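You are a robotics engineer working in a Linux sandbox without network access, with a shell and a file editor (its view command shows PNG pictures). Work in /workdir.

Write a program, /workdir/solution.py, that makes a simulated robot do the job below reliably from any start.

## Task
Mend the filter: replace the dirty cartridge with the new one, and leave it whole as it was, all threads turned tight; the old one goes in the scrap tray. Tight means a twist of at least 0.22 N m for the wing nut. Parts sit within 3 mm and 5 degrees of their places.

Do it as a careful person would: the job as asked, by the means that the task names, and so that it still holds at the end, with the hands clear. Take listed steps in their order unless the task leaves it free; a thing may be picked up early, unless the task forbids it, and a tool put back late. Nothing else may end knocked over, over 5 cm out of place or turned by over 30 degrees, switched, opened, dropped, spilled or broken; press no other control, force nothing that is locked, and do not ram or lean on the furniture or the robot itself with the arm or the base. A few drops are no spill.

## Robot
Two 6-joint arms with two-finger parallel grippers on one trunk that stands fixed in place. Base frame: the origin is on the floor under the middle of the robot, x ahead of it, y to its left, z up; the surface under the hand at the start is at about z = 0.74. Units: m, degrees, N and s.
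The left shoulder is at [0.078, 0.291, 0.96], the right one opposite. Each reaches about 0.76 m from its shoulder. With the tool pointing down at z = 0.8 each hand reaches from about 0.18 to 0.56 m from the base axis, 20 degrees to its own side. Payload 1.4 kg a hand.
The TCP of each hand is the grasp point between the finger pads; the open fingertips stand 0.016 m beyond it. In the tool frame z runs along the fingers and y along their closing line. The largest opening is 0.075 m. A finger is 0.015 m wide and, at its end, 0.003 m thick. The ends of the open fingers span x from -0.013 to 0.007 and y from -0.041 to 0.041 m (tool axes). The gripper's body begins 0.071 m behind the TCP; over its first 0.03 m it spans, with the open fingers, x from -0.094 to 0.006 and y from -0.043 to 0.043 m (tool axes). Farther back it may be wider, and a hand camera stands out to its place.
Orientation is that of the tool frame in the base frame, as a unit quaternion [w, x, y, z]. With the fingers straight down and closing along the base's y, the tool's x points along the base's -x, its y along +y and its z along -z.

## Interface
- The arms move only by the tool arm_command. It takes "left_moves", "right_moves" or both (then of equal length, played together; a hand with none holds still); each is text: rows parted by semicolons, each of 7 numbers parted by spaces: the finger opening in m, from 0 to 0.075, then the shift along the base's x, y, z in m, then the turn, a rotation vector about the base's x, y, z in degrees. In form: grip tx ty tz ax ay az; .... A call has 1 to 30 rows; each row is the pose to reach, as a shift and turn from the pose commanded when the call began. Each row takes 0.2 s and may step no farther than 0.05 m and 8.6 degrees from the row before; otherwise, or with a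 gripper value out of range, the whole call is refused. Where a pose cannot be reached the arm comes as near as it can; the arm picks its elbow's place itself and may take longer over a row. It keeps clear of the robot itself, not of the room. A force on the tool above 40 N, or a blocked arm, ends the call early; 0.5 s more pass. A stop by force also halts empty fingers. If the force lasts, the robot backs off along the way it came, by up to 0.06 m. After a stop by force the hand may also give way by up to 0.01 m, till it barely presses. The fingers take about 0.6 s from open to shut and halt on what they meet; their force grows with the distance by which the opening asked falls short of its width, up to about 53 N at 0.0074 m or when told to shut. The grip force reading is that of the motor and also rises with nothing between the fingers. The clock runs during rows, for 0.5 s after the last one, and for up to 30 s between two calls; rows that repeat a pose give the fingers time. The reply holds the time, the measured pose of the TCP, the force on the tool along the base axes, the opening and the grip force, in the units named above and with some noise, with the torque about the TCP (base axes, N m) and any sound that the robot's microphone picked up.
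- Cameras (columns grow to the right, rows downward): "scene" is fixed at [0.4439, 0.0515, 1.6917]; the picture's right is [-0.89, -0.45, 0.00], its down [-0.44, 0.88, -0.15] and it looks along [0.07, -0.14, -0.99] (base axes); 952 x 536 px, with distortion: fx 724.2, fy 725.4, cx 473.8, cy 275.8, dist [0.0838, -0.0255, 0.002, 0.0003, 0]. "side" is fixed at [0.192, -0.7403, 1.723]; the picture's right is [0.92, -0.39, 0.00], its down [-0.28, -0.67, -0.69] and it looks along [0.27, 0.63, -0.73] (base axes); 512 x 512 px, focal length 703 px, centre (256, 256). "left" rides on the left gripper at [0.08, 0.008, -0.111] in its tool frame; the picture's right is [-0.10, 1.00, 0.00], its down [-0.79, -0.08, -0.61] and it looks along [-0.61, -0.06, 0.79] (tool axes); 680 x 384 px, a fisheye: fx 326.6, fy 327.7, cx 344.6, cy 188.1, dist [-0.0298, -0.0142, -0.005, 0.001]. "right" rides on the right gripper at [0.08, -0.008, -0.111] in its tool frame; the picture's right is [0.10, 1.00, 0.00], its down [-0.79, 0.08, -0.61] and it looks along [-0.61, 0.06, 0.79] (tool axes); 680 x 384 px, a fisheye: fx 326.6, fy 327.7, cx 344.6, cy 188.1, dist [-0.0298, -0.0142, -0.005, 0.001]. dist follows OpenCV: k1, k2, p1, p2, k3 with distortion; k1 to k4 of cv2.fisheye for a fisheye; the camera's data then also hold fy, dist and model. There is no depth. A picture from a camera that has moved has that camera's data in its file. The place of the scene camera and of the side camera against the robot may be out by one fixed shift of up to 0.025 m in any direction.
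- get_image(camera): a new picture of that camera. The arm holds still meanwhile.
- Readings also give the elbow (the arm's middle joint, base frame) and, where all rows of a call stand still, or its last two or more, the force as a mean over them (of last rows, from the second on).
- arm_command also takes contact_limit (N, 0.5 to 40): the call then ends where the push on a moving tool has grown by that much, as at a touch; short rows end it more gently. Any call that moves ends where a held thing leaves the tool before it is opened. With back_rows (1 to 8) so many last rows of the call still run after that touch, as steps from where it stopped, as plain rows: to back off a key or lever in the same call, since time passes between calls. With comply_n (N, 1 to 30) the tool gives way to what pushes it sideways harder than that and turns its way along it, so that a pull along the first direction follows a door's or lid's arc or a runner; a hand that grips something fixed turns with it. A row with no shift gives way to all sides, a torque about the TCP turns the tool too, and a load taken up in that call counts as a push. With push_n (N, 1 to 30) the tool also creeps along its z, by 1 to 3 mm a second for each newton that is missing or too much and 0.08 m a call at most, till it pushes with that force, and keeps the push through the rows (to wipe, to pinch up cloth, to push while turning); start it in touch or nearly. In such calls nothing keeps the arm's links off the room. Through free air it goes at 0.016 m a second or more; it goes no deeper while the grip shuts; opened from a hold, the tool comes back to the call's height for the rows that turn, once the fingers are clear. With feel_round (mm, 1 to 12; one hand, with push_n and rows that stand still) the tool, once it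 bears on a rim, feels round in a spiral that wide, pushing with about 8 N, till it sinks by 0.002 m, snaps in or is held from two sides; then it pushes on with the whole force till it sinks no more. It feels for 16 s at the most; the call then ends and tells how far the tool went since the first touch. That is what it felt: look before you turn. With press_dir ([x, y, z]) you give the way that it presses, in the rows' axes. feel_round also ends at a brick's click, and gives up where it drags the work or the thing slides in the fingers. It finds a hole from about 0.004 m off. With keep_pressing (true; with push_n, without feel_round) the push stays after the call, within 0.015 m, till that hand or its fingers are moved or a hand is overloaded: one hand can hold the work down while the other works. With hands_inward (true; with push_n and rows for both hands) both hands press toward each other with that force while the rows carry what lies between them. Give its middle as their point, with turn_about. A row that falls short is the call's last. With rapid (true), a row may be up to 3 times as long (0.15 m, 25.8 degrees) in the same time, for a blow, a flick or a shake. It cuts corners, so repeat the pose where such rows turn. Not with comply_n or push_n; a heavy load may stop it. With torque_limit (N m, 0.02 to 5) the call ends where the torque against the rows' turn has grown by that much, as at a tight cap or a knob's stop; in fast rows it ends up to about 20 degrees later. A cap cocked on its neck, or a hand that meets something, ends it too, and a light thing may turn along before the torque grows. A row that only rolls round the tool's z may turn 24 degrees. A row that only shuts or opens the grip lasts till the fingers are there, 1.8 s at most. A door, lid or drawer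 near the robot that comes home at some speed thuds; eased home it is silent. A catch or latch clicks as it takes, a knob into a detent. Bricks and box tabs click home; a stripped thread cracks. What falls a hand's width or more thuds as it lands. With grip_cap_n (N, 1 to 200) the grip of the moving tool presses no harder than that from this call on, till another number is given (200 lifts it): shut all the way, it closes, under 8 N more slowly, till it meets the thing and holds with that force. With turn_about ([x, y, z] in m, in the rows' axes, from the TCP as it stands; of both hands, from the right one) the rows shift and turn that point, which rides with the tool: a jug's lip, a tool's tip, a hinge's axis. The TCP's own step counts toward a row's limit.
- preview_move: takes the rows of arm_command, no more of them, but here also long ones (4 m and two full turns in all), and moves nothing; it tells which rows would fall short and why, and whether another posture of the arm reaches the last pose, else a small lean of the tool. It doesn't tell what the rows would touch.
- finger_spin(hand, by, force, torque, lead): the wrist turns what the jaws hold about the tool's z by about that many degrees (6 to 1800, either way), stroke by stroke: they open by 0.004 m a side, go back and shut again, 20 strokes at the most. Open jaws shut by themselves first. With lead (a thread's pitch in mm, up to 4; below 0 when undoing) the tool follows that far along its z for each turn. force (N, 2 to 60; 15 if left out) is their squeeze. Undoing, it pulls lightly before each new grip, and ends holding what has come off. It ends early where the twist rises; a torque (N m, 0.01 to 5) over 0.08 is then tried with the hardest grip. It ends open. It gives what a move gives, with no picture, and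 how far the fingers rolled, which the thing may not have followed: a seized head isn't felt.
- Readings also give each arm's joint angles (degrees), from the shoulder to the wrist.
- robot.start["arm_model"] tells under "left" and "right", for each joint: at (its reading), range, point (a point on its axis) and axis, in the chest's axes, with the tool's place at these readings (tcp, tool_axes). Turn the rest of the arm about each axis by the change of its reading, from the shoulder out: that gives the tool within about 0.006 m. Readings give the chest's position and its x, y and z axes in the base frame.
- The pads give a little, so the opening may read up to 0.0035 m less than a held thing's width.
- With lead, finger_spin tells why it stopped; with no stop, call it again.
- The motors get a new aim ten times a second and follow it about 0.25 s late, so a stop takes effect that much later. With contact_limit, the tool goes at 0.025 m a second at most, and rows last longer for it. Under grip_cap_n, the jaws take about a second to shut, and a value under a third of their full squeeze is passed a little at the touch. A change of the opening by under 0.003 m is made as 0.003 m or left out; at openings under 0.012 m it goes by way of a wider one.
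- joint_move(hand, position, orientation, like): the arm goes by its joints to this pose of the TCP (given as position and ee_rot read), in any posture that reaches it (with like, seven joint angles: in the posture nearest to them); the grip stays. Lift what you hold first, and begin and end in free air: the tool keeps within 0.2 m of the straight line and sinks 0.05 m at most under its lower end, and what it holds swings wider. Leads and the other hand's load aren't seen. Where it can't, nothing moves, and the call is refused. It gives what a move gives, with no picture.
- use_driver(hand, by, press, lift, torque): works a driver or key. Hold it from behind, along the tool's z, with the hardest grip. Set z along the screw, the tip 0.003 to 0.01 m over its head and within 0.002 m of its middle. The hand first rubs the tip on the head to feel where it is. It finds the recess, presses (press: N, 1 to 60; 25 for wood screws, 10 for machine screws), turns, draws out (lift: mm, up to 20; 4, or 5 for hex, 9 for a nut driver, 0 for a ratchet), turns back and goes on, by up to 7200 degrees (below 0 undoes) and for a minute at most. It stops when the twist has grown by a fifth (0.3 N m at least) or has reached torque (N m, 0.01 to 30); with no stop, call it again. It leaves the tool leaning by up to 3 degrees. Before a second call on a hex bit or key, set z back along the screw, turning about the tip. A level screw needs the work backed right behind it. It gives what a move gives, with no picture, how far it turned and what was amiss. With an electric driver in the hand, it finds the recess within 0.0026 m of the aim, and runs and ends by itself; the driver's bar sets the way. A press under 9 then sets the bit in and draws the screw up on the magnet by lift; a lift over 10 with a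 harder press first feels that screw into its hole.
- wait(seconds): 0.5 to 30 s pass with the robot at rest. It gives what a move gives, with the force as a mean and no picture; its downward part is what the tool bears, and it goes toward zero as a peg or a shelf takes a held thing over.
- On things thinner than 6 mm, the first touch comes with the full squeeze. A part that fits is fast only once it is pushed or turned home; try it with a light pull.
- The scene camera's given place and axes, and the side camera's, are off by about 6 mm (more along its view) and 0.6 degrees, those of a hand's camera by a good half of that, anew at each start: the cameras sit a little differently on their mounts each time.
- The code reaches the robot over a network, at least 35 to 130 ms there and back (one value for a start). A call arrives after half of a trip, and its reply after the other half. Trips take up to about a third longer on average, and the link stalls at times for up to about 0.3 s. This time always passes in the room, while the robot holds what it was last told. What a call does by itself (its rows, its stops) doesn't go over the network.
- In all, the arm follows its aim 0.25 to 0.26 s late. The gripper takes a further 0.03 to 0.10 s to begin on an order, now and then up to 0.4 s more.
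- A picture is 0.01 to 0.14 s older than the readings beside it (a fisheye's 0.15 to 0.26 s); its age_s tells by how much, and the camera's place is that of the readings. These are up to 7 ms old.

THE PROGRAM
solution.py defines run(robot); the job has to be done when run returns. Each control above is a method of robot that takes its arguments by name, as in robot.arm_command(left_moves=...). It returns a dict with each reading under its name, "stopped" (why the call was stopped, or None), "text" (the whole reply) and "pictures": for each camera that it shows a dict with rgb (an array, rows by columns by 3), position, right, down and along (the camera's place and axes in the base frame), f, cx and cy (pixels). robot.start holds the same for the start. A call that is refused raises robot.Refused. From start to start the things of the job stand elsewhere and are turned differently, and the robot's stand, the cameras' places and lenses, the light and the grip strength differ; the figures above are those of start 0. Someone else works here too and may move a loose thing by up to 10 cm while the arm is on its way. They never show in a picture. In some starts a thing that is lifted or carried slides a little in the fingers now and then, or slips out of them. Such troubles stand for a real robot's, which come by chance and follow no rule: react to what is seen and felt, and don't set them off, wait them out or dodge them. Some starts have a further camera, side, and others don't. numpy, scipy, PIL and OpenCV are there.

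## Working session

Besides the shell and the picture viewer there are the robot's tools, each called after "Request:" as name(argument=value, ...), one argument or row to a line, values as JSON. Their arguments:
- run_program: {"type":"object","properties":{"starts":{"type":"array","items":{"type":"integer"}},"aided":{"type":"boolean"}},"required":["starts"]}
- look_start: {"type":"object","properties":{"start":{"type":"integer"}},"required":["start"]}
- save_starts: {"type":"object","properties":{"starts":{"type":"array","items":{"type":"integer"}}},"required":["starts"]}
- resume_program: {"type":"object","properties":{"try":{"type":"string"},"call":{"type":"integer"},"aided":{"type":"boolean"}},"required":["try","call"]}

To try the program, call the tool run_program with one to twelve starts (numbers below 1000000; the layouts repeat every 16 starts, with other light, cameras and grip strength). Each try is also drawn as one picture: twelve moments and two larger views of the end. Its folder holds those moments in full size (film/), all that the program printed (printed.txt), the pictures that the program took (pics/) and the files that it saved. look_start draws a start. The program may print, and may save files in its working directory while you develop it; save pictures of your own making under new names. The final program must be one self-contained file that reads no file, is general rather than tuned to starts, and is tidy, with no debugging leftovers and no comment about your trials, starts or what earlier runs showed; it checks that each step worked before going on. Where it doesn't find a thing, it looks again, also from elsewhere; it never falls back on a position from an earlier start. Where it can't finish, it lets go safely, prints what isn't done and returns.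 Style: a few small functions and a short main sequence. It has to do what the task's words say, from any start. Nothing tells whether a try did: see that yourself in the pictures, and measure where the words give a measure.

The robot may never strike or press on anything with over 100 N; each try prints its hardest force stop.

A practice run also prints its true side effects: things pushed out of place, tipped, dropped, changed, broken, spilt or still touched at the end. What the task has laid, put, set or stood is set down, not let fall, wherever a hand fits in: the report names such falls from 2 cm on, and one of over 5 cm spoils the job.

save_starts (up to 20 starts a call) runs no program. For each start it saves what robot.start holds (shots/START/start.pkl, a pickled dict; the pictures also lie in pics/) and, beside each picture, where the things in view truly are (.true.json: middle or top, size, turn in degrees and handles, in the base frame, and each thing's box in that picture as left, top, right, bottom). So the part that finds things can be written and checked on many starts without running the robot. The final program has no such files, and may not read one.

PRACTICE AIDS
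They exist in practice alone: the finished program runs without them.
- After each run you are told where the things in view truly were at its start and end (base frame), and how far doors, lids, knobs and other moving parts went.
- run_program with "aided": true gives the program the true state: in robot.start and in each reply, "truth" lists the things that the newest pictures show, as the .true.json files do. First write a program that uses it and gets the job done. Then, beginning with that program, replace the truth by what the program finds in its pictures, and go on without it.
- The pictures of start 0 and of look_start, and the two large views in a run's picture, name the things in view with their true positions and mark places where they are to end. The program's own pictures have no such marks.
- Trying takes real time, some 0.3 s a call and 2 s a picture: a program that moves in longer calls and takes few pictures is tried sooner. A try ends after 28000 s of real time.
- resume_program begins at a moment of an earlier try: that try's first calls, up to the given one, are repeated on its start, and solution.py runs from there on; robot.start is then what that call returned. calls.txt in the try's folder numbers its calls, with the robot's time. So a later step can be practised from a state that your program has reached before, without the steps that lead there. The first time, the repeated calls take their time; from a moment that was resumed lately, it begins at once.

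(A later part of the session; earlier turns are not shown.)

Request:
run_program(
  starts=[178,179,180,181,182,183,184,185,186,187],
  aided=true,
)

```text
start 178: the program ran to its end; ended at 1995 s after 1262 calls; force stops 0; side effects: none; picture: runs/040_start178/film.png
truly, at the start (base frame, m): new cartridge middle [0.437, 0.225, 0.762], turned -118.0 degrees; finned filter cover middle [0.5, 0.05, 0.81], turned -90.0 degrees; wing nut middle [0.5, 0.05, 0.861], turned -90.0 degrees; scrap top [0.55, -0.18, 0.744], turned -90.0 degrees; front sprocket middle [0.28, 0.17, 0.748], turned -78.0 degrees; smallest silver gear middle [0.34, 0.29, 0.749], turned -94.0 degrees; scrap tray middle [0.55, -0.18, 0.756], turned -90.0 degrees
truly, at the end (base frame, m): new cartridge middle [0.5, 0.05, 0.792], turned -137.0 degrees; finned filter cover middle [0.5, 0.05, 0.81], turned -93.0 degrees; wing nut middle [0.5, 0.05, 0.861], turned 88.0 degrees; dirty cartridge middle [0.549, -0.178, 0.766], turned -112.0 degrees; scrap top [0.55, -0.18, 0.744], turned -90.0 degrees; smallest silver gear middle [0.34, 0.29, 0.749], turned -94.0 degrees; front sprocket middle [0.28, 0.17, 0.748], turned -78.0 degrees; scrap tray middle [0.55, -0.18, 0.756], turned -90.0 degrees
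6 notes; last: ['the spring is not in the fingers.'] END 1262 t 1354

start 179: the program ran to its end; ended at 1714 s after 1173 calls; force stops 0; side effects: none; picture: runs/040_start179/film.png
truly, at the start (base frame, m): new cartridge middle [0.408, 0.222, 0.762], turned -56.0 degrees; finned filter cover middle [0.5, 0.1, 0.81], turned -90.0 degrees; wing nut middle [0.5, 0.1, 0.861], turned -90.0 degrees; scrap top [0.55, -0.13, 0.744], turned -90.0 degrees; scrap tray middle [0.55, -0.13, 0.756], turned -90.0 degrees; front sprocket middle [0.28, 0.22, 0.748], turned -78.0 degrees; smallest silver gear middle [0.34, 0.34, 0.749], turned -94.0 degrees
truly, at the end (base frame, m): new cartridge middle [0.5, 0.1, 0.792], turned -68.0 degrees; finned filter cover middle [0.5, 0.1, 0.81], turned -92.0 degrees; wing nut middle [0.5, 0.1, 0.861], turned -93.0 degrees; dirty cartridge middle [0.548, -0.128, 0.766], turned -108.0 degrees; scrap top [0.55, -0.13, 0.744], turned -90.0 degrees; smallest silver gear middle [0.34, 0.34, 0.749], turned -94.0 degrees; front sprocket middle [0.28, 0.22, 0.748], turned -78.0 degrees; scrap tray middle [0.55, -0.13, 0.756], turned -90.0 degrees
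4 notes; last: ['the held thing left the tool.'] END 1173 t 1159

start 180: the program ran to its end; ended at 1771 s after 1188 calls; force stops 0; side effects: none; picture: runs/040_start180/film.png
truly, at the start (base frame, m): new cartridge middle [0.549, 0.234, 0.762], turned -82.0 degrees; finned filter cover middle [0.5, 0.05, 0.81], turned -90.0 degrees; wing nut middle [0.5, 0.05, 0.861], turned -90.0 degrees; scrap top [0.55, -0.18, 0.744], turned -90.0 degrees; front sprocket middle [0.28, 0.17, 0.748], turned -78.0 degrees; smallest silver gear middle [0.34, 0.29, 0.749], turned -94.0 degrees; scrap tray middle [0.55, -0.18, 0.756], turned -90.0 degrees
truly, at the end (base frame, m): new cartridge middle [0.5, 0.05, 0.792], turned -92.0 degrees; finned filter cover middle [0.5, 0.05, 0.81], turned -124.0 degrees; wing nut middle [0.5, 0.05, 0.861], turned -91.0 degrees; dirty cartridge middle [0.559, -0.175, 0.766], turned -113.0 degrees; scrap top [0.55, -0.18, 0.744], turned -90.0 degrees; smallest silver gear middle [0.34, 0.29, 0.749], turned -94.0 degrees; front sprocket middle [0.28, 0.17, 0.748], turned -78.0 degrees; scrap tray middle [0.55, -0.18, 0.756], turned -90.0 degrees
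5 notes; last: ['the held thing left the tool.'] END 1188 t 1129

start 181: the program ran to its end; ended at 1803 s after 1215 calls; force stops 0; side effects: none; picture: runs/040_start181/film.png
truly, at the start (base frame, m): new cartridge middle [0.454, 0.205, 0.762], turned -119.0 degrees; finned filter cover middle [0.5, 0.05, 0.81], turned -90.0 degrees; wing nut middle [0.5, 0.05, 0.861], turned -90.0 degrees; scrap top [0.55, -0.18, 0.744], turned -90.0 degrees; front sprocket middle [0.28, 0.17, 0.748], turned -78.0 degrees; smallest silver gear middle [0.34, 0.29, 0.749], turned -94.0 degrees; scrap tray middle [0.55, -0.18, 0.756], turned -90.0 degrees
truly, at the end (base frame, m): new cartridge middle [0.5, 0.05, 0.792], turned -135.0 degrees; finned filter cover middle [0.5, 0.05, 0.81], turned -120.0 degrees; wing nut middle [0.5, 0.05, 0.861], turned -96.0 degrees; dirty cartridge middle [0.554, -0.177, 0.766], turned -114.0 degrees; scrap top [0.55, -0.18, 0.744], turned -90.0 degrees; smallest silver gear middle [0.34, 0.29, 0.749], turned -94.0 degrees; front sprocket middle [0.28, 0.17, 0.748], turned -78.0 degrees; scrap tray middle [0.55, -0.18, 0.756], turned -90.0 degrees
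4 notes; last: ['the held thing left the tool.'] END 1215 t 1151

start 182: the program ran to its end; ended at 1613 s after 1107 calls; force stops 0; side effects: none; picture: runs/040_start182/film.png
truly, at the start (base frame, m): new cartridge middle [0.488, 0.235, 0.762], turned -104.0 degrees; finned filter cover middle [0.5, 0.05, 0.81], turned -90.0 degrees; wing nut middle [0.5, 0.05, 0.861], turned -90.0 degrees; scrap top [0.55, -0.18, 0.744], turned -90.0 degrees; front sprocket middle [0.28, 0.17, 0.748], turned -78.0 degrees; smallest silver gear middle [0.34, 0.29, 0.749], turned -94.0 degrees; scrap tray middle [0.55, -0.18, 0.756], turned -90.0 degrees
truly, at the end (base frame, m): new cartridge middle [0.5, 0.05, 0.792], turned -124.0 degrees; finned filter cover middle [0.5, 0.05, 0.81], turned -60.0 degrees; wing nut middle [0.5, 0.05, 0.861], turned -89.0 degrees; dirty cartridge middle [0.553, -0.178, 0.766], turned -143.0 degrees; scrap top [0.55, -0.18, 0.744], turned -90.0 degrees; smallest silver gear middle [0.34, 0.29, 0.749], turned -94.0 degrees; front sprocket middle [0.28, 0.17, 0.748], turned -78.0 degrees; scrap tray middle [0.55, -0.18, 0.756], turned -90.0 degrees
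4 notes; last: ['the dirty cartridge is not in the fingers.'] END 1107 t 1013

start 183: the program ran to its end; ended at 1549 s after 1058 calls; force stops 0; side effects: none; picture: runs/040_start183/film.png
truly, at the start (base frame, m): new cartridge middle [0.532, 0.247, 0.762], turned -103.0 degrees; finned filter cover middle [0.5, 0.05, 0.81], turned -90.0 degrees; wing nut middle [0.5, 0.05, 0.861], turned -90.0 degrees; scrap top [0.55, -0.18, 0.744], turned -90.0 degrees; front sprocket middle [0.28, 0.17, 0.748], turned -78.0 degrees; smallest silver gear middle [0.34, 0.29, 0.749], turned -94.0 degrees; scrap tray middle [0.55, -0.18, 0.756], turned -90.0 degrees
truly, at the end (base frame, m): new cartridge middle [0.5, 0.05, 0.792], turned -131.0 degrees; finned filter cover middle [0.5, 0.05, 0.81], turned -92.0 degrees; wing nut middle [0.5, 0.05, 0.861], turned -91.0 degrees; dirty cartridge middle [0.554, -0.176, 0.766], turned -114.0 degrees; scrap top [0.55, -0.18, 0.744], turned -90.0 degrees; smallest silver gear middle [0.34, 0.29, 0.749], turned -94.0 degrees; front sprocket middle [0.28, 0.17, 0.748], turned -78.0 degrees; scrap tray middle [0.55, -0.18, 0.756], turned -90.0 degrees
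2 notes; last: ['the held thing left the tool.'] END 1058 t 966

start 184: the program ran to its end; ended at 1533 s after 1079 calls; force stops 0; side effects: none; picture: runs/040_start184/film.png
truly, at the start (base frame, m): new cartridge middle [0.53, 0.274, 0.762], turned -89.0 degrees; finned filter cover middle [0.5, 0.05, 0.81], turned -90.0 degrees; wing nut middle [0.5, 0.05, 0.861], turned -90.0 degrees; scrap top [0.55, -0.18, 0.744], turned -90.0 degrees; front sprocket middle [0.28, 0.17, 0.748], turned -78.0 degrees; smallest silver gear middle [0.34, 0.29, 0.749], turned -94.0 degrees; scrap tray middle [0.55, -0.18, 0.756], turned -90.0 degrees
truly, at the end (base frame, m): new cartridge middle [0.5, 0.05, 0.792], turned -107.0 degrees; finned filter cover middle [0.5, 0.05, 0.81], turned -81.0 degrees; wing nut middle [0.5, 0.05, 0.861], turned -93.0 degrees; dirty cartridge middle [0.55, -0.177, 0.766], turned -113.0 degrees; scrap top [0.55, -0.18, 0.744], turned -90.0 degrees; smallest silver gear middle [0.34, 0.29, 0.749], turned -94.0 degrees; front sprocket middle [0.28, 0.17, 0.748], turned -78.0 degrees; scrap tray middle [0.55, -0.18, 0.756], turned -90.0 degrees
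4 notes; last: ['the held thing left the tool.'] END 1079 t 996

start 185: the program ran to its end; ended at 1680 s after 1105 calls; force stops 0; side effects: none; picture: runs/040_start185/film.png
truly, at the start (base frame, m): new cartridge middle [0.554, 0.199, 0.762], turned -117.0 degrees; finned filter cover middle [0.5, 0.05, 0.81], turned -90.0 degrees; wing nut middle [0.5, 0.05, 0.861], turned -90.0 degrees; scrap top [0.55, -0.18, 0.744], turned -90.0 degrees; front sprocket middle [0.28, 0.17, 0.748], turned -78.0 degrees; smallest silver gear middle [0.34, 0.29, 0.749], turned -94.0 degrees; scrap tray middle [0.55, -0.18, 0.756], turned -90.0 degrees
truly, at the end (base frame, m): new cartridge middle [0.5, 0.05, 0.792], turned -130.0 degrees; finned filter cover middle [0.5, 0.05, 0.81], turned -90.0 degrees; wing nut middle [0.5, 0.05, 0.861], turned -93.0 degrees; dirty cartridge middle [0.553, -0.176, 0.766], turned -144.0 degrees; scrap top [0.55, -0.18, 0.744], turned -90.0 degrees; smallest silver gear middle [0.34, 0.29, 0.749], turned -94.0 degrees; front sprocket middle [0.28, 0.17, 0.748], turned -78.0 degrees; scrap tray middle [0.55, -0.18, 0.756], turned -90.0 degrees
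4 notes; last: ['the dirty cartridge is not in the fingers.'] END 1105 t 1057

start 186: the program ran to its end; ended at 3188 s after 2283 calls; force stops 0; side effects: none; picture: runs/040_start186/film.png
truly, at the start (base frame, m): new cartridge middle [0.521, 0.294, 0.762], turned -125.0 degrees; finned filter cover middle [0.5, 0.05, 0.81], turned -90.0 degrees; wing nut middle [0.5, 0.05, 0.861], turned -90.0 degrees; scrap top [0.55, -0.18, 0.744], turned -90.0 degrees; scrap tray middle [0.55, -0.18, 0.756], turned -90.0 degrees; front sprocket middle [0.28, 0.17, 0.748], turned -78.0 degrees; smallest silver gear middle [0.34, 0.29, 0.749], turned -94.0 degrees
truly, at the end (base frame, m): new cartridge middle [0.5, 0.05, 0.792], turned 112.0 degrees; finned filter cover middle [0.5, 0.05, 0.81], turned -87.0 degrees; wing nut middle [0.5, 0.05, 0.861], turned -90.0 degrees; dirty cartridge middle [0.55, -0.18, 0.766], turned -114.0 degrees; scrap top [0.55, -0.18, 0.744], turned -90.0 degrees; smallest silver gear middle [0.34, 0.29, 0.749], turned -94.0 degrees; front sprocket middle [0.28, 0.17, 0.748], turned -78.0 degrees; scrap tray middle [0.55, -0.18, 0.756], turned -90.0 degrees
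25 notes; last: ['the held thing left the tool.'] END 2283 t 1868

start 187: the program ran to its end; ended at 1644 s after 1081 calls; force stops 0; side effects: none; picture: runs/040_start187/film.png
truly, at the start (base frame, m): new cartridge middle [0.564, 0.205, 0.762], turned -88.0 degrees; finned filter cover middle [0.5, 0.05, 0.81], turned -90.0 degrees; wing nut middle [0.5, 0.05, 0.861], turned -90.0 degrees; scrap top [0.55, -0.18, 0.744], turned -90.0 degrees; front sprocket middle [0.28, 0.17, 0.748], turned -78.0 degrees; smallest silver gear middle [0.34, 0.29, 0.749], turned -94.0 degrees; scrap tray middle [0.55, -0.18, 0.756], turned -90.0 degrees
truly, at the end (base frame, m): new cartridge middle [0.5, 0.05, 0.792], turned -107.0 degrees; finned filter cover middle [0.501, 0.05, 0.81], turned -91.0 degrees; wing nut middle [0.5, 0.05, 0.861], turned -91.0 degrees; dirty cartridge middle [0.552, -0.178, 0.766], turned 29.0 degrees; scrap top [0.55, -0.182, 0.744], turned -90.0 degrees; smallest silver gear middle [0.34, 0.29, 0.749], turned -94.0 degrees; front sprocket middle [0.28, 0.17, 0.748], turned -78.0 degrees; scrap tray middle [0.55, -0.182, 0.756], turned -90.0 degrees
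4 notes; last: ['the held thing left the tool.'] END 1081 t 1074
```

```bash
cd /workdir/dev; ls; cmp core.py core_v10.py; cmp job.py job_v10.py; cat core.py job.py > ../solution.py; cp ../solution.py final_v10.py; python3 -m py_compile ../solution.py; wc ../solution.py
```

```text
__pycache__
base.py
bundle.py
calib.py
cam.py
core.py
core_v1.py
core_v10.py
core_v2.py
core_v3.py
core_v4.py
core_v5.py
core_v6.py
core_v7.py
core_v8.py
core_v9.py
dbg.py
dbg_v1.py
dbg_v2.py
dbg_v4.py
e2.py
ed.py
exp.py
exp_all.py
exp_none.py
exp_nut.py
exp_resume.py
exp_small.py
exp_spring.py
exp_strip.py
exp_t.py
final_v8.py
fing.py
job.py
job_v1.py
job_v10.py
job_v10a.py
job_v2.py
job_v4.py
job_v5.py
job_v6.py
job_v7.py
job_v8.py
job_v9.py
joff.py
kin.py
mk.sh
mont.py
off.py
poses.pkl
res.sh
shape.pkl
track.py
 1352  8360 64080 ../solution.py
```

```bash
cd /workdir; sed -n 1,420p solution.py
```

```text
"""Replace the filter's cartridge.

An overview finds the filter. Each hand then learns its own errors by fitting the filter's outline in its camera, and
works in the filter's frame: the origin lies on the table under the stud, and x points away from the robot. Every part
is looked for before it is gripped, looked at in the fingers, and looked for again once it has been let go.
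"""
import contextlib
import itertools

import cv2
import numpy as np
from scipy import ndimage
from scipy.spatial import ConvexHull, KDTree
from scipy.spatial.transform import Rotation

inv = np.linalg.inv
MM = 0.001
TABLE_Z = 0.74
OPEN = 0.075                           # widest opening of the fingers
CELL = 0.002                           # grain of a plan view
UP = np.array([0, 0, 1])


class Trouble(Exception):
    """A step did not work."""


# ---------------------------------------------------------------- poses

def pose(position=(0, 0, 0), turn=(0, 0, 0)):
    """4x4 pose from a position and a rotation vector (radians) or matrix."""
    m = np.eye(4)
    turn = np.array(turn, float)
    m[:3, :3] = cv2.Rodrigues(turn)[0] if turn.ndim == 1 else turn
    m[:3, 3] = position
    return m


def nudge(x):
    return pose(x[:3], x[3:6])


def turn_of(m):
    return Rotation.from_matrix(m[:3, :3]).as_rotvec()


def gap(a, b):
    """Shift and turn that take pose a to pose b."""
    return np.r_[b[:3, 3] - a[:3, 3], turn_of(b @ inv(a))]


def shifted(m, d):
    """Pose m moved by a shift and turned about its own origin."""
    return pose(m[:3, 3] + d[:3], pose(turn=d[3:])[:3, :3] @ m[:3, :3])


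def apply(m, points):
    return np.asarray(points) @ m[:3, :3].T + m[:3, 3]


def upright(position, yaw=0.0):
    return pose(position, (0, 0, np.radians(yaw)))


def raised(m, distance, up=UP):
    return pose(distance * up) @ m


def tipped(height, angle):
    """A turn by this angle about the y axis at this height."""
    return pose((0, 0, height), (0, np.radians(angle), 0)) @ pose((0, 0, -height))


def grasp(height, pitch, depth=0.003):
    """Tool pose, leaning by pitch, that holds an upright axis at this height, so far beyond the TCP."""
    return pose((0, 0, height), (0, np.radians(180 - pitch), 0)) @ pose((0.0035 - depth / 6, 0, -depth))


def yaw_of(m):
    """Yaw of a part or a tool, by its y axis."""
    return np.degrees(np.arctan2(-m[0, 1], m[1, 1]))


# ---------------------------------------------------------------- shapes
# A shape is a list of convex solids: (corners, colour, sign). The sign is 1 where the colour
# lies inside the outline, -1 where it lies outside, and 0 where no edge may be seen.

def lathe(profile, centre=(0, 0), n=40):
    """Corners of a round body from (radius, height) pairs in mm."""
    a = np.arange(n) * 2 * np.pi / n
    return MM * np.vstack([np.c_[centre[0] + r * np.cos(a), centre[1] + r * np.sin(a), np.full(n, z)]
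                           for r, z in profile])


def prism(corners, z0, z1):
    """Corners of a prism that is symmetric in x and y, from one quadrant in mm."""
    return MM * np.array([[a * x, b * y, z] for x, y in corners
                          for a in (-1, 1) for b in (-1, 1) for z in (z0, z1)])


def placed(m, solids):
    return [(apply(m, corners), colour, sign) for corners, colour, sign in solids]


def both_ends(height, marks):
    return marks + placed(tipped(MM * height / 2, 180), marks)


def in_sight(corners, sign):
    """False for a flat mark, given in the camera's frame, that faces away, or that is blank and seen aslant."""
    normal = np.cross(corners[1] - corners[0], corners[2] - corners[1])
    depth = corners @ normal / np.linalg.norm(normal)
    return np.ptp(depth) > 1e-6 or depth[0] < -(0.15 if sign else 0.6) * np.linalg.norm(corners[0])


def gripper(opening):
    """Points on the fingers, the body and the camera, and along the camera's line of sight."""
    blades = [(x, s * (opening / 2 + np.interp(z, [-0.071, -0.012, 0.017], [0.012, 0.008, 0.003])), z)
              for s in (-1, 1) for z in np.linspace(0.017, -0.071, 11) for x in np.linspace(z - 0.021, 0.007, 5)]
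    body = [(x, y, -0.071) for x in np.linspace(-0.094, 0.006, 5) for y in np.linspace(-0.043, 0.043, 5)]
    camera = [(0.1 * k, y * k, -0.1 * k) for k in (0.4, 0.6, 0.8, 1) for y in (-0.03, 0, 0.03)]
    return np.array(blades + body + camera)


def fingers(opening):
    tip = MM * np.array([[6.4, 0, 16.8], [-4.2, 0, 16.8], [6.4, 2.8, 16.8], [-4.2, 2.8, 16.8],
                         [-13.1, 0, 8], [6.9, 0.6, -12], [-29.2, 0.6, -12], [6.9, 7.5, -12]])
    return [((tip + [0, opening / 2, 0]) * [1, s, 1], "grey", -1) for s in (-1, 1)]


BASE = ([(prism([(50.3, 84.1)], 0, 6.2), "blue", 1),
         (prism([(41.1, 21.9), (18.7, 57.6), (12.5, 61.8)], 6.2, 21.7), "blue", -1)]
        + [(lathe([(8.3, 6.2), (8.3, 7.4), (6.1, 11.6)], (a * 39, b * 72), 16), "blue", -1)
           for a in (-1, 1) for b in (-1, 1)]
        + [(lathe([(4.5, 28.3), (4.5, 33.7)], (0, b * 50.2), 16), "red", 1) for b in (-1, 1)])
COVER = [(lathe([(32.1, 0), (32.1, 54), (30.1, 63.2), (26.7, 67.2)]), "red", 1),
         (lathe([(12.6, 67.2), (12.6, 80.8)]), "red", 1)]
BORE = [(lathe([(12.3, 44.2)]), "grey", -1)]
CARTRIDGE = ([(lathe([(22.5, 4), (22.5, 40)]), "yellow", 1)]
             + both_ends(44, BORE + [(lathe([(23.5, 40.2)]), "yellow", -1)]))
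DIRTY = [(lathe([(23.3, 0), (23.3, 44)]), "dark", 1)] + both_ends(44, BORE)
SPRING = ([(lathe([(11.7, 0), (11.7, 17.8)]), "steel", 1)]
          + both_ends(17.8, [(lathe([(r, 17.8)]), "steel", sign) for r, sign in ((11.8, 1), (8, 0), (4.3, 1))]))
WING = [(8, 2.8), (16.6, 5.7), (19.8, 16.1), (18, 19.4), (12.2, 20), (7.8, 12.1)]
NUT = ([(lathe([(9.1, 0), (7.2, 12.1)], n=24), "yellow", 1), (lathe([(4.3, 12.1)], n=24), "grey", -1)]
       + [(MM * np.array([[x, s * y, z] for y, z in WING for x in (-1.8, 1.8)]), "yellow", 1) for s in (-1, 1)])


# ---------------------------------------------------------------- pictures

def blur(image, sigma):
    return cv2.GaussianBlur(image, (0, 0), sigma)


class View:
    """One picture with its lens, its pose and its colour channels."""
    LEAST = {"blue": 0.08, "red": 0.11, "yellow": 0.11, "orange": 0.27, "dark": 0.1}

    def __init__(self, picture):
        axes = np.array([picture["right"], picture["down"], picture["along"]]).T
        self.pose = pose(picture["position"], Rotation.from_matrix(axes).as_matrix())
        self.focal = np.array([picture["f"], picture.get("fy", picture["f"])])
        self.centre = np.array([picture["cx"], picture["cy"]])
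        self.fisheye = picture.get("model") == "fisheye"
        self.dist = np.array(picture.get("dist", np.zeros(5)), float)
        rgb = picture["rgb"].astype(np.float32)
        total = rgb.sum(2) + 1
        plain = (total > 150) & (rgb.max(2) < 245) & (np.ptp(rgb, axis=2) < 0.09 * total)
        if plain.sum() > 1000:
            rgb *= 110 / np.median(total[plain]) / np.median(rgb[plain] / total[plain, None], axis=0)
        self.rgb, self.total = rgb, blur(rgb.sum(2), 1) + 15
        r, g, b = np.moveaxis(rgb, -1, 0)
        warm, sunny = np.maximum(r - g, 0), np.maximum(g - b, 0)
        self.channel = {"blue": np.maximum(b - r, 0), "red": np.maximum(warm - sunny, 0),
                        "yellow": np.maximum(sunny - 0.5 * warm, 0), "orange": np.minimum(warm, 3 * sunny),
                        "dark": np.maximum(95 - rgb.max(2), 0), "grey": rgb.mean(2), "steel": rgb}
        self.mask = {colour: blur(self.channel[colour], 0.8) > least * self.total
                     for colour, least in {**self.LEAST, "dark": 0.3}.items()}
        contrast = np.sqrt(blur(np.sum((blur(rgb, 0.8) - blur(rgb, 2)) ** 2, 2), 2))
        coloured = np.any([self.mask[colour] for colour in ("blue", "red", "yellow", "orange")], axis=0)
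        self.mask["busy"] = contrast > 0.016 * blur(self.total, 4)
        self.mask["steel"] = self.mask["busy"] & (blur(coloured.astype(np.float32), 4) < 0.06)

    def lens(self, points):
        """Pixels of points given in the camera's frame."""
        x, y, z = np.moveaxis(points, -1, 0)
        k = self.dist
        if self.fisheye:
            r = np.hypot(x, y) + 1e-12
            t = np.arctan2(r, z)
            gain = t * np.polyval([k[3], k[2], k[1], k[0], 1], t * t) / r
            u, v = x * gain, y * gain
        else:
            x, y = x / z, y / z
            r2 = np.minimum(x * x + y * y, 1.5)
            gain = np.polyval([k[4], k[1], k[0], 1], r2)
            u = x * gain + 2 * k[2] * x * y + k[3] * (r2 + 2 * x * x)
            v = y * gain + k[2] * (r2 + 2 * y * y) + 2 * k[3] * x * y
        return np.stack([u, v], -1) * self.focal + self.centre

    def outline(self, corners):
        """Points along a convex body's outline: blend of corners, pixel, outward normal."""
        middle = corners.mean(0) / np.linalg.norm(corners.mean(0))
        across = np.cross(middle, [0, 1, 0])
        flat = np.c_[corners @ across, corners @ np.cross(middle, across)]
        first = ConvexHull(flat / np.maximum(corners @ middle, 1e-3)[:, None]).vertices
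        second = np.roll(first, -1)
        length = np.linalg.norm(self.lens(corners[first]) - self.lens(corners[second]), axis=1) + 1e-9
        start = np.r_[0, np.cumsum(length)]
        along = np.linspace(0, start[-1], int(np.clip(start[-1] / 2, 4, 600)) + 2)[1:-1]
        i = np.searchsorted(start, along) - 1
        first, second, t = first[i], second[i], ((along - start[i]) / length[i])[:, None]

        def blend(c, ahead=0.0):
            return self.lens(c[first] * (1 - t - ahead) + c[second] * (t + ahead))

        pixels = blend(corners)
        normal = (blend(corners, 0.01) - pixels)[:, ::-1] * [1, -1]
        normal /= np.linalg.norm(normal, axis=1)[:, None] + 1e-12
        return blend, pixels, normal * np.sign(np.sum(normal * (pixels - pixels.mean(0))))

    def edges(self, colour, sign, pixels, normal, reach):
        """Distance along each normal to the colour's edge, and whether there is one."""
        reach = min(reach, 1 + 2 * sign) if colour == "steel" else reach
        steps = np.arange(-reach - 3, reach + 3.01, 0.5)
        where = (pixels[:, None] + steps[None, :, None] * normal[:, None]).astype(np.float32)
        value, total = (cv2.remap(image, where[..., 0], where[..., 1], cv2.INTER_LINEAR, borderValue=np.nan)
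                        for image in (self.channel[colour], self.total))
        slope = np.nan_to_num(2 * ndimage.gaussian_filter1d(value, 2, axis=1, order=1))
        slope = np.linalg.norm(slope, axis=2) if colour == "steel" else -sign * slope
        row, k = np.arange(len(slope)), slope[:, 6:-6].argmax(1) + 6
        a, b, c = slope[row, k - 1], slope[row, k], slope[row, k + 1]
        found = (b > 2) & (b >= a) & (b >= c) & np.isfinite(total).all(1)
        if colour in self.LEAST:
            inner, outer = ((value / total)[row, k + s * sign] for s in (-6, 6))
            found &= (inner > self.LEAST[colour]) & (outer < 0.45 * inner)
        return steps[k] + 0.25 * (a - c) / np.minimum(a - 2 * b + c, -1e-6), found

    def offset(self, solids, reach):
        """Shift in pixels that best lays the solids (camera frame) over their colours."""
        label = np.zeros(self.total.shape, np.uint8)
        colours = sorted({colour for _, colour, _ in solids})
        for corners, colour, sign in solids:
            area = np.round(self.outline(corners)[1]).astype(np.int32)
            cv2.fillPoly(label, [area], (colours.index(colour) + 1) * (sign > 0))
        score = sum(cv2.matchTemplate(np.pad(self.mask[colour] * np.float32(2) - 1, reach),
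                                      (label == i + 1).astype(np.float32), cv2.TM_CCORR)
                    for i, colour in enumerate(colours))
        return np.array(np.unravel_index(score.argmax(), score.shape))[::-1] - reach

    def from_above(self, colour, height, centre, half):
        """A colour's mask laid on a level plane, and the place of each of its cells."""
        ticks = np.arange(-half, half, CELL)
        x, y = np.meshgrid(centre[0] + ticks, centre[1] + ticks)
        points = np.dstack([x, y, np.full_like(x, height)])
        u, v = np.moveaxis(self.lens(apply(inv(self.pose), points)).astype(np.float32), -1, 0)
        return cv2.remap(self.mask[colour].astype(np.float32), u, v, cv2.INTER_LINEAR) > 0.5, points

    def patches(self, colour, height, centre, half):
        """Centre, long side, short side and yaw of the short side of each patch of a colour."""
        plan, points = self.from_above(colour, height, centre, half)
        label, count = ndimage.label(ndimage.binary_closing(plan, iterations=2))
        for i in range(1, count + 1):
            middle, (a, b), angle = cv2.minAreaRect(points[label == i][:, :2].astype(np.float32))
            yield np.array(middle), max(a, b), min(a, b), (angle + (90 if a > b else 0) + 90) % 180 - 90


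def fit(view, model, cov, reaches, offset=(0, 0)):
    """Parameters, near zero within cov, that lay the outlines of model(x) on the picture's edges.

    Returns them with their covariance and the share of the outline that found its edge.
    """
    x, prior = np.zeros(len(cov)), inv(cov)
    for reach in reaches:
        varied = [model(x + 1e-5 * e) for e in np.eye(len(x))]
        slopes, misses, points, blank = [], [], 0, 1
        for i, (corners, colour, sign) in enumerate(model(x)):
            if not in_sight(corners, sign):
                continue
            blend, pixels, normal = view.outline(corners)
            miss, found = view.edges(colour, sign, pixels + offset, normal, reach)
            if sign == 0:
                blank *= 1 - found.mean() / 2
                continue
            slope = np.array([np.sum((blend(v[i][0]) - pixels) * normal, 1) for v in varied]).T / 1e-5
            points += len(found)
            slopes.append(slope[found])
            misses.append((miss + normal @ offset)[found])
        slope, miss = np.vstack(slopes), np.concatenate(misses)
        weight = np.ones(len(miss))
        for _ in range(8):
            info = prior + slope.T @ (slope * weight[:, None]) / 2
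            step = np.linalg.solve(info, slope.T @ (weight * miss) / 2 - prior @ x)
            weight = 1 / (1 + ((miss - slope @ step) / max(1, reach / 2)) ** 2) ** 2
        x, offset = x + step, (0, 0)
    return x, inv(info), blank * weight.sum() / points


def match(view, solids, guesses, leeway):
    """The pose near one of the guesses that fits the picture best, and the share of outline that agrees."""
    def promise(guess):
        miss, found = np.hstack([view.edges(colour, sign, *view.outline(corners)[1:], 5)
                                 for corners, colour, sign in placed(inv(view.pose) @ guess, solids)
                                 if sign and in_sight(corners, sign)])
        return np.mean(found / (1 + (miss / 3) ** 2))

    def attempt(guess):
        seen = inv(view.pose) @ guess
        x, _, share = fit(view, lambda x: placed(seen @ nudge(x), solids), leeway(guess), (8, 4, 2, 2))
        return guess @ nudge(x), share

    return max(map(attempt, sorted(guesses, key=promise)[-6:]), key=lambda result: result[1])


def spread(*pairs):
    """Diagonal covariance from (standard deviation, count) pairs."""
    return np.diag(np.concatenate([np.full(n, s * s) for s, n in pairs]))


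# ---------------------------------------------------------------- hands

class Hand:
    """An arm that learns, from its camera, where it truly is in the filter's frame.

    Its error has 18 numbers: joint offsets, the filter's place and the camera's seat.
    """

    def __init__(self, robot, side):
        self.robot, self.side, self.other = robot, side, None
        self.grip, self.span = OPEN, OPEN
        model, chest = robot.start["arm_model"][side], np.array(robot.start["chest position"])
        self.used = [i for i, (low, high) in enumerate(model["range"]) if high > low]
        self.zero, self.range = (np.radians(model[key])[self.used] for key in ("at", "range"))
        self.points, self.axes = np.array(model["point"])[self.used] + chest, np.array(model["axis"])[self.used]
        self.axes /= np.linalg.norm(self.axes, axis=1)[:, None]
        self.tool = pose(chest + model["tcp"], Rotation.from_matrix(np.array(model["tool_axes"]).T).as_matrix())
        self.note(robot.start)
        self.aim = self.joints
        self.seat = inv(self.chain(self.joints)[0]) @ View(robot.start["pictures"][side]).pose
        self.site = pose((0, 0, TABLE_Z))
        self.forget()

    def forget(self):
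        self.error = np.zeros(18)
        self.cov = spread((0.012, 3), (0.06, 1), (0.025, 2), (0.03, 3), (0.006, 2), (0.05, 1), (0.002, 3), (0.006, 3))

    def chain(self, joints):
        """Tool pose in the base frame at these joint angles, and its Jacobian."""
        m, points, axes = np.eye(4), [], []
        for point, axis, angle in zip(self.points, self.axes, joints - self.zero):
            points.append(apply(m, point))
            axes.append(m[:3, :3] @ axis)
            m = m @ pose(point, axis * angle) @ pose(-point)
        m = m @ self.tool
        return m, np.vstack([np.cross(axes, m[:3, 3] - points).T, np.transpose(axes)])

    def solve(self, target, joints, offsets=0, margin=-6):
        """Joint angles, this many degrees within their ranges, for a tool pose in the base frame, and their miss.

        Where a joint runs out, the place is kept and the orientation gives way.
        """
        low, high = self.range[:, 0] + np.radians(margin), self.range[:, 1] - np.radians(margin)
        scale = np.array([1, 1, 1, 0.02, 0.02, 0.02])
        for _ in range(40):
            m, jacobian = self.chain(joints + offsets)
            miss, jacobian = gap(m, target), jacobian * scale[:, None]
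            free = np.ones(6)
            for _ in range(2):
                step = np.linalg.solve((jacobian * free).T @ (jacobian * free) + 1e-6 * np.eye(6),
                                       (jacobian * free).T @ (miss * scale))
                free[(joints <= low) & (step < 0) | (joints >= high) & (step > 0)] = 0
            joints = np.clip(joints + step / max(1, np.abs(step).max() / 0.3), low, high)
            if np.abs(step).max() < 1e-4:
                break
        return joints, miss

    def note(self, reply):
        self.reply = reply
        w, *v = self.reading("ee_rot")
        self.joints = self.solve(pose(self.reading("position"), Rotation.from_quat([*v, w]).as_matrix()),
                                 np.radians(self.reading("joint angles"))[self.used])[0]

    def reading(self, name):
        return np.array(self.reply[f"{self.side}_{name}"])

    def frame(self, error):
        """The base frame, seen from the filter's."""
        return nudge(error[6:12]) @ inv(self.site)

    def where(self, error=None):
        error = self.error if error is None else error
        return self.frame(error) @ self.chain(self.joints + error[:6])[0]

    def camera(self, error):
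        return self.where(error) @ self.seat @ nudge(error[12:])

    def heading(self, position):
        """Yaw, in the filter's frame, from the shoulder to a place."""
        d = np.array(position[:2]) - apply(self.frame(self.error), self.points[0])[:2]
        return np.degrees(np.arctan2(d[1], d[0]))

    def seat_camera(self, view):
        """Find how far the camera sits from its nominal seat, by the fingertips in its picture."""
        across, along = np.linspace(-0.009, 0.009, 7), np.linspace(-0.018, 0.018, 7)
        tools = [view.pose @ inv(self.seat @ pose(d)) for d in itertools.product(across, across, along)]
        tool, _ = match(view, fingers(self.reading("opening")), tools, lambda _: spread((0.003, 6)))
        self.error[12:15] = (inv(tool @ self.seat) @ view.pose)[:3, 3]

    def look(self, landmarks=BASE, first=False):
        """Take a picture, and learn from the landmarks and fingertips in it."""
        view = View(self.robot.get_image(camera=self.side)["pictures"][self.side])
        self.joints = self.solve(view.pose @ inv(self.seat), self.joints)[0]
        tips = fingers(self.reading("opening")) if self.grip and not first else []
        if first:
            self.seat_camera(view)

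        def model(x):
            error = self.error + x
            return placed(inv(self.camera(error)), landmarks) + placed(inv(self.seat @ nudge(error[12:])), tips)
```

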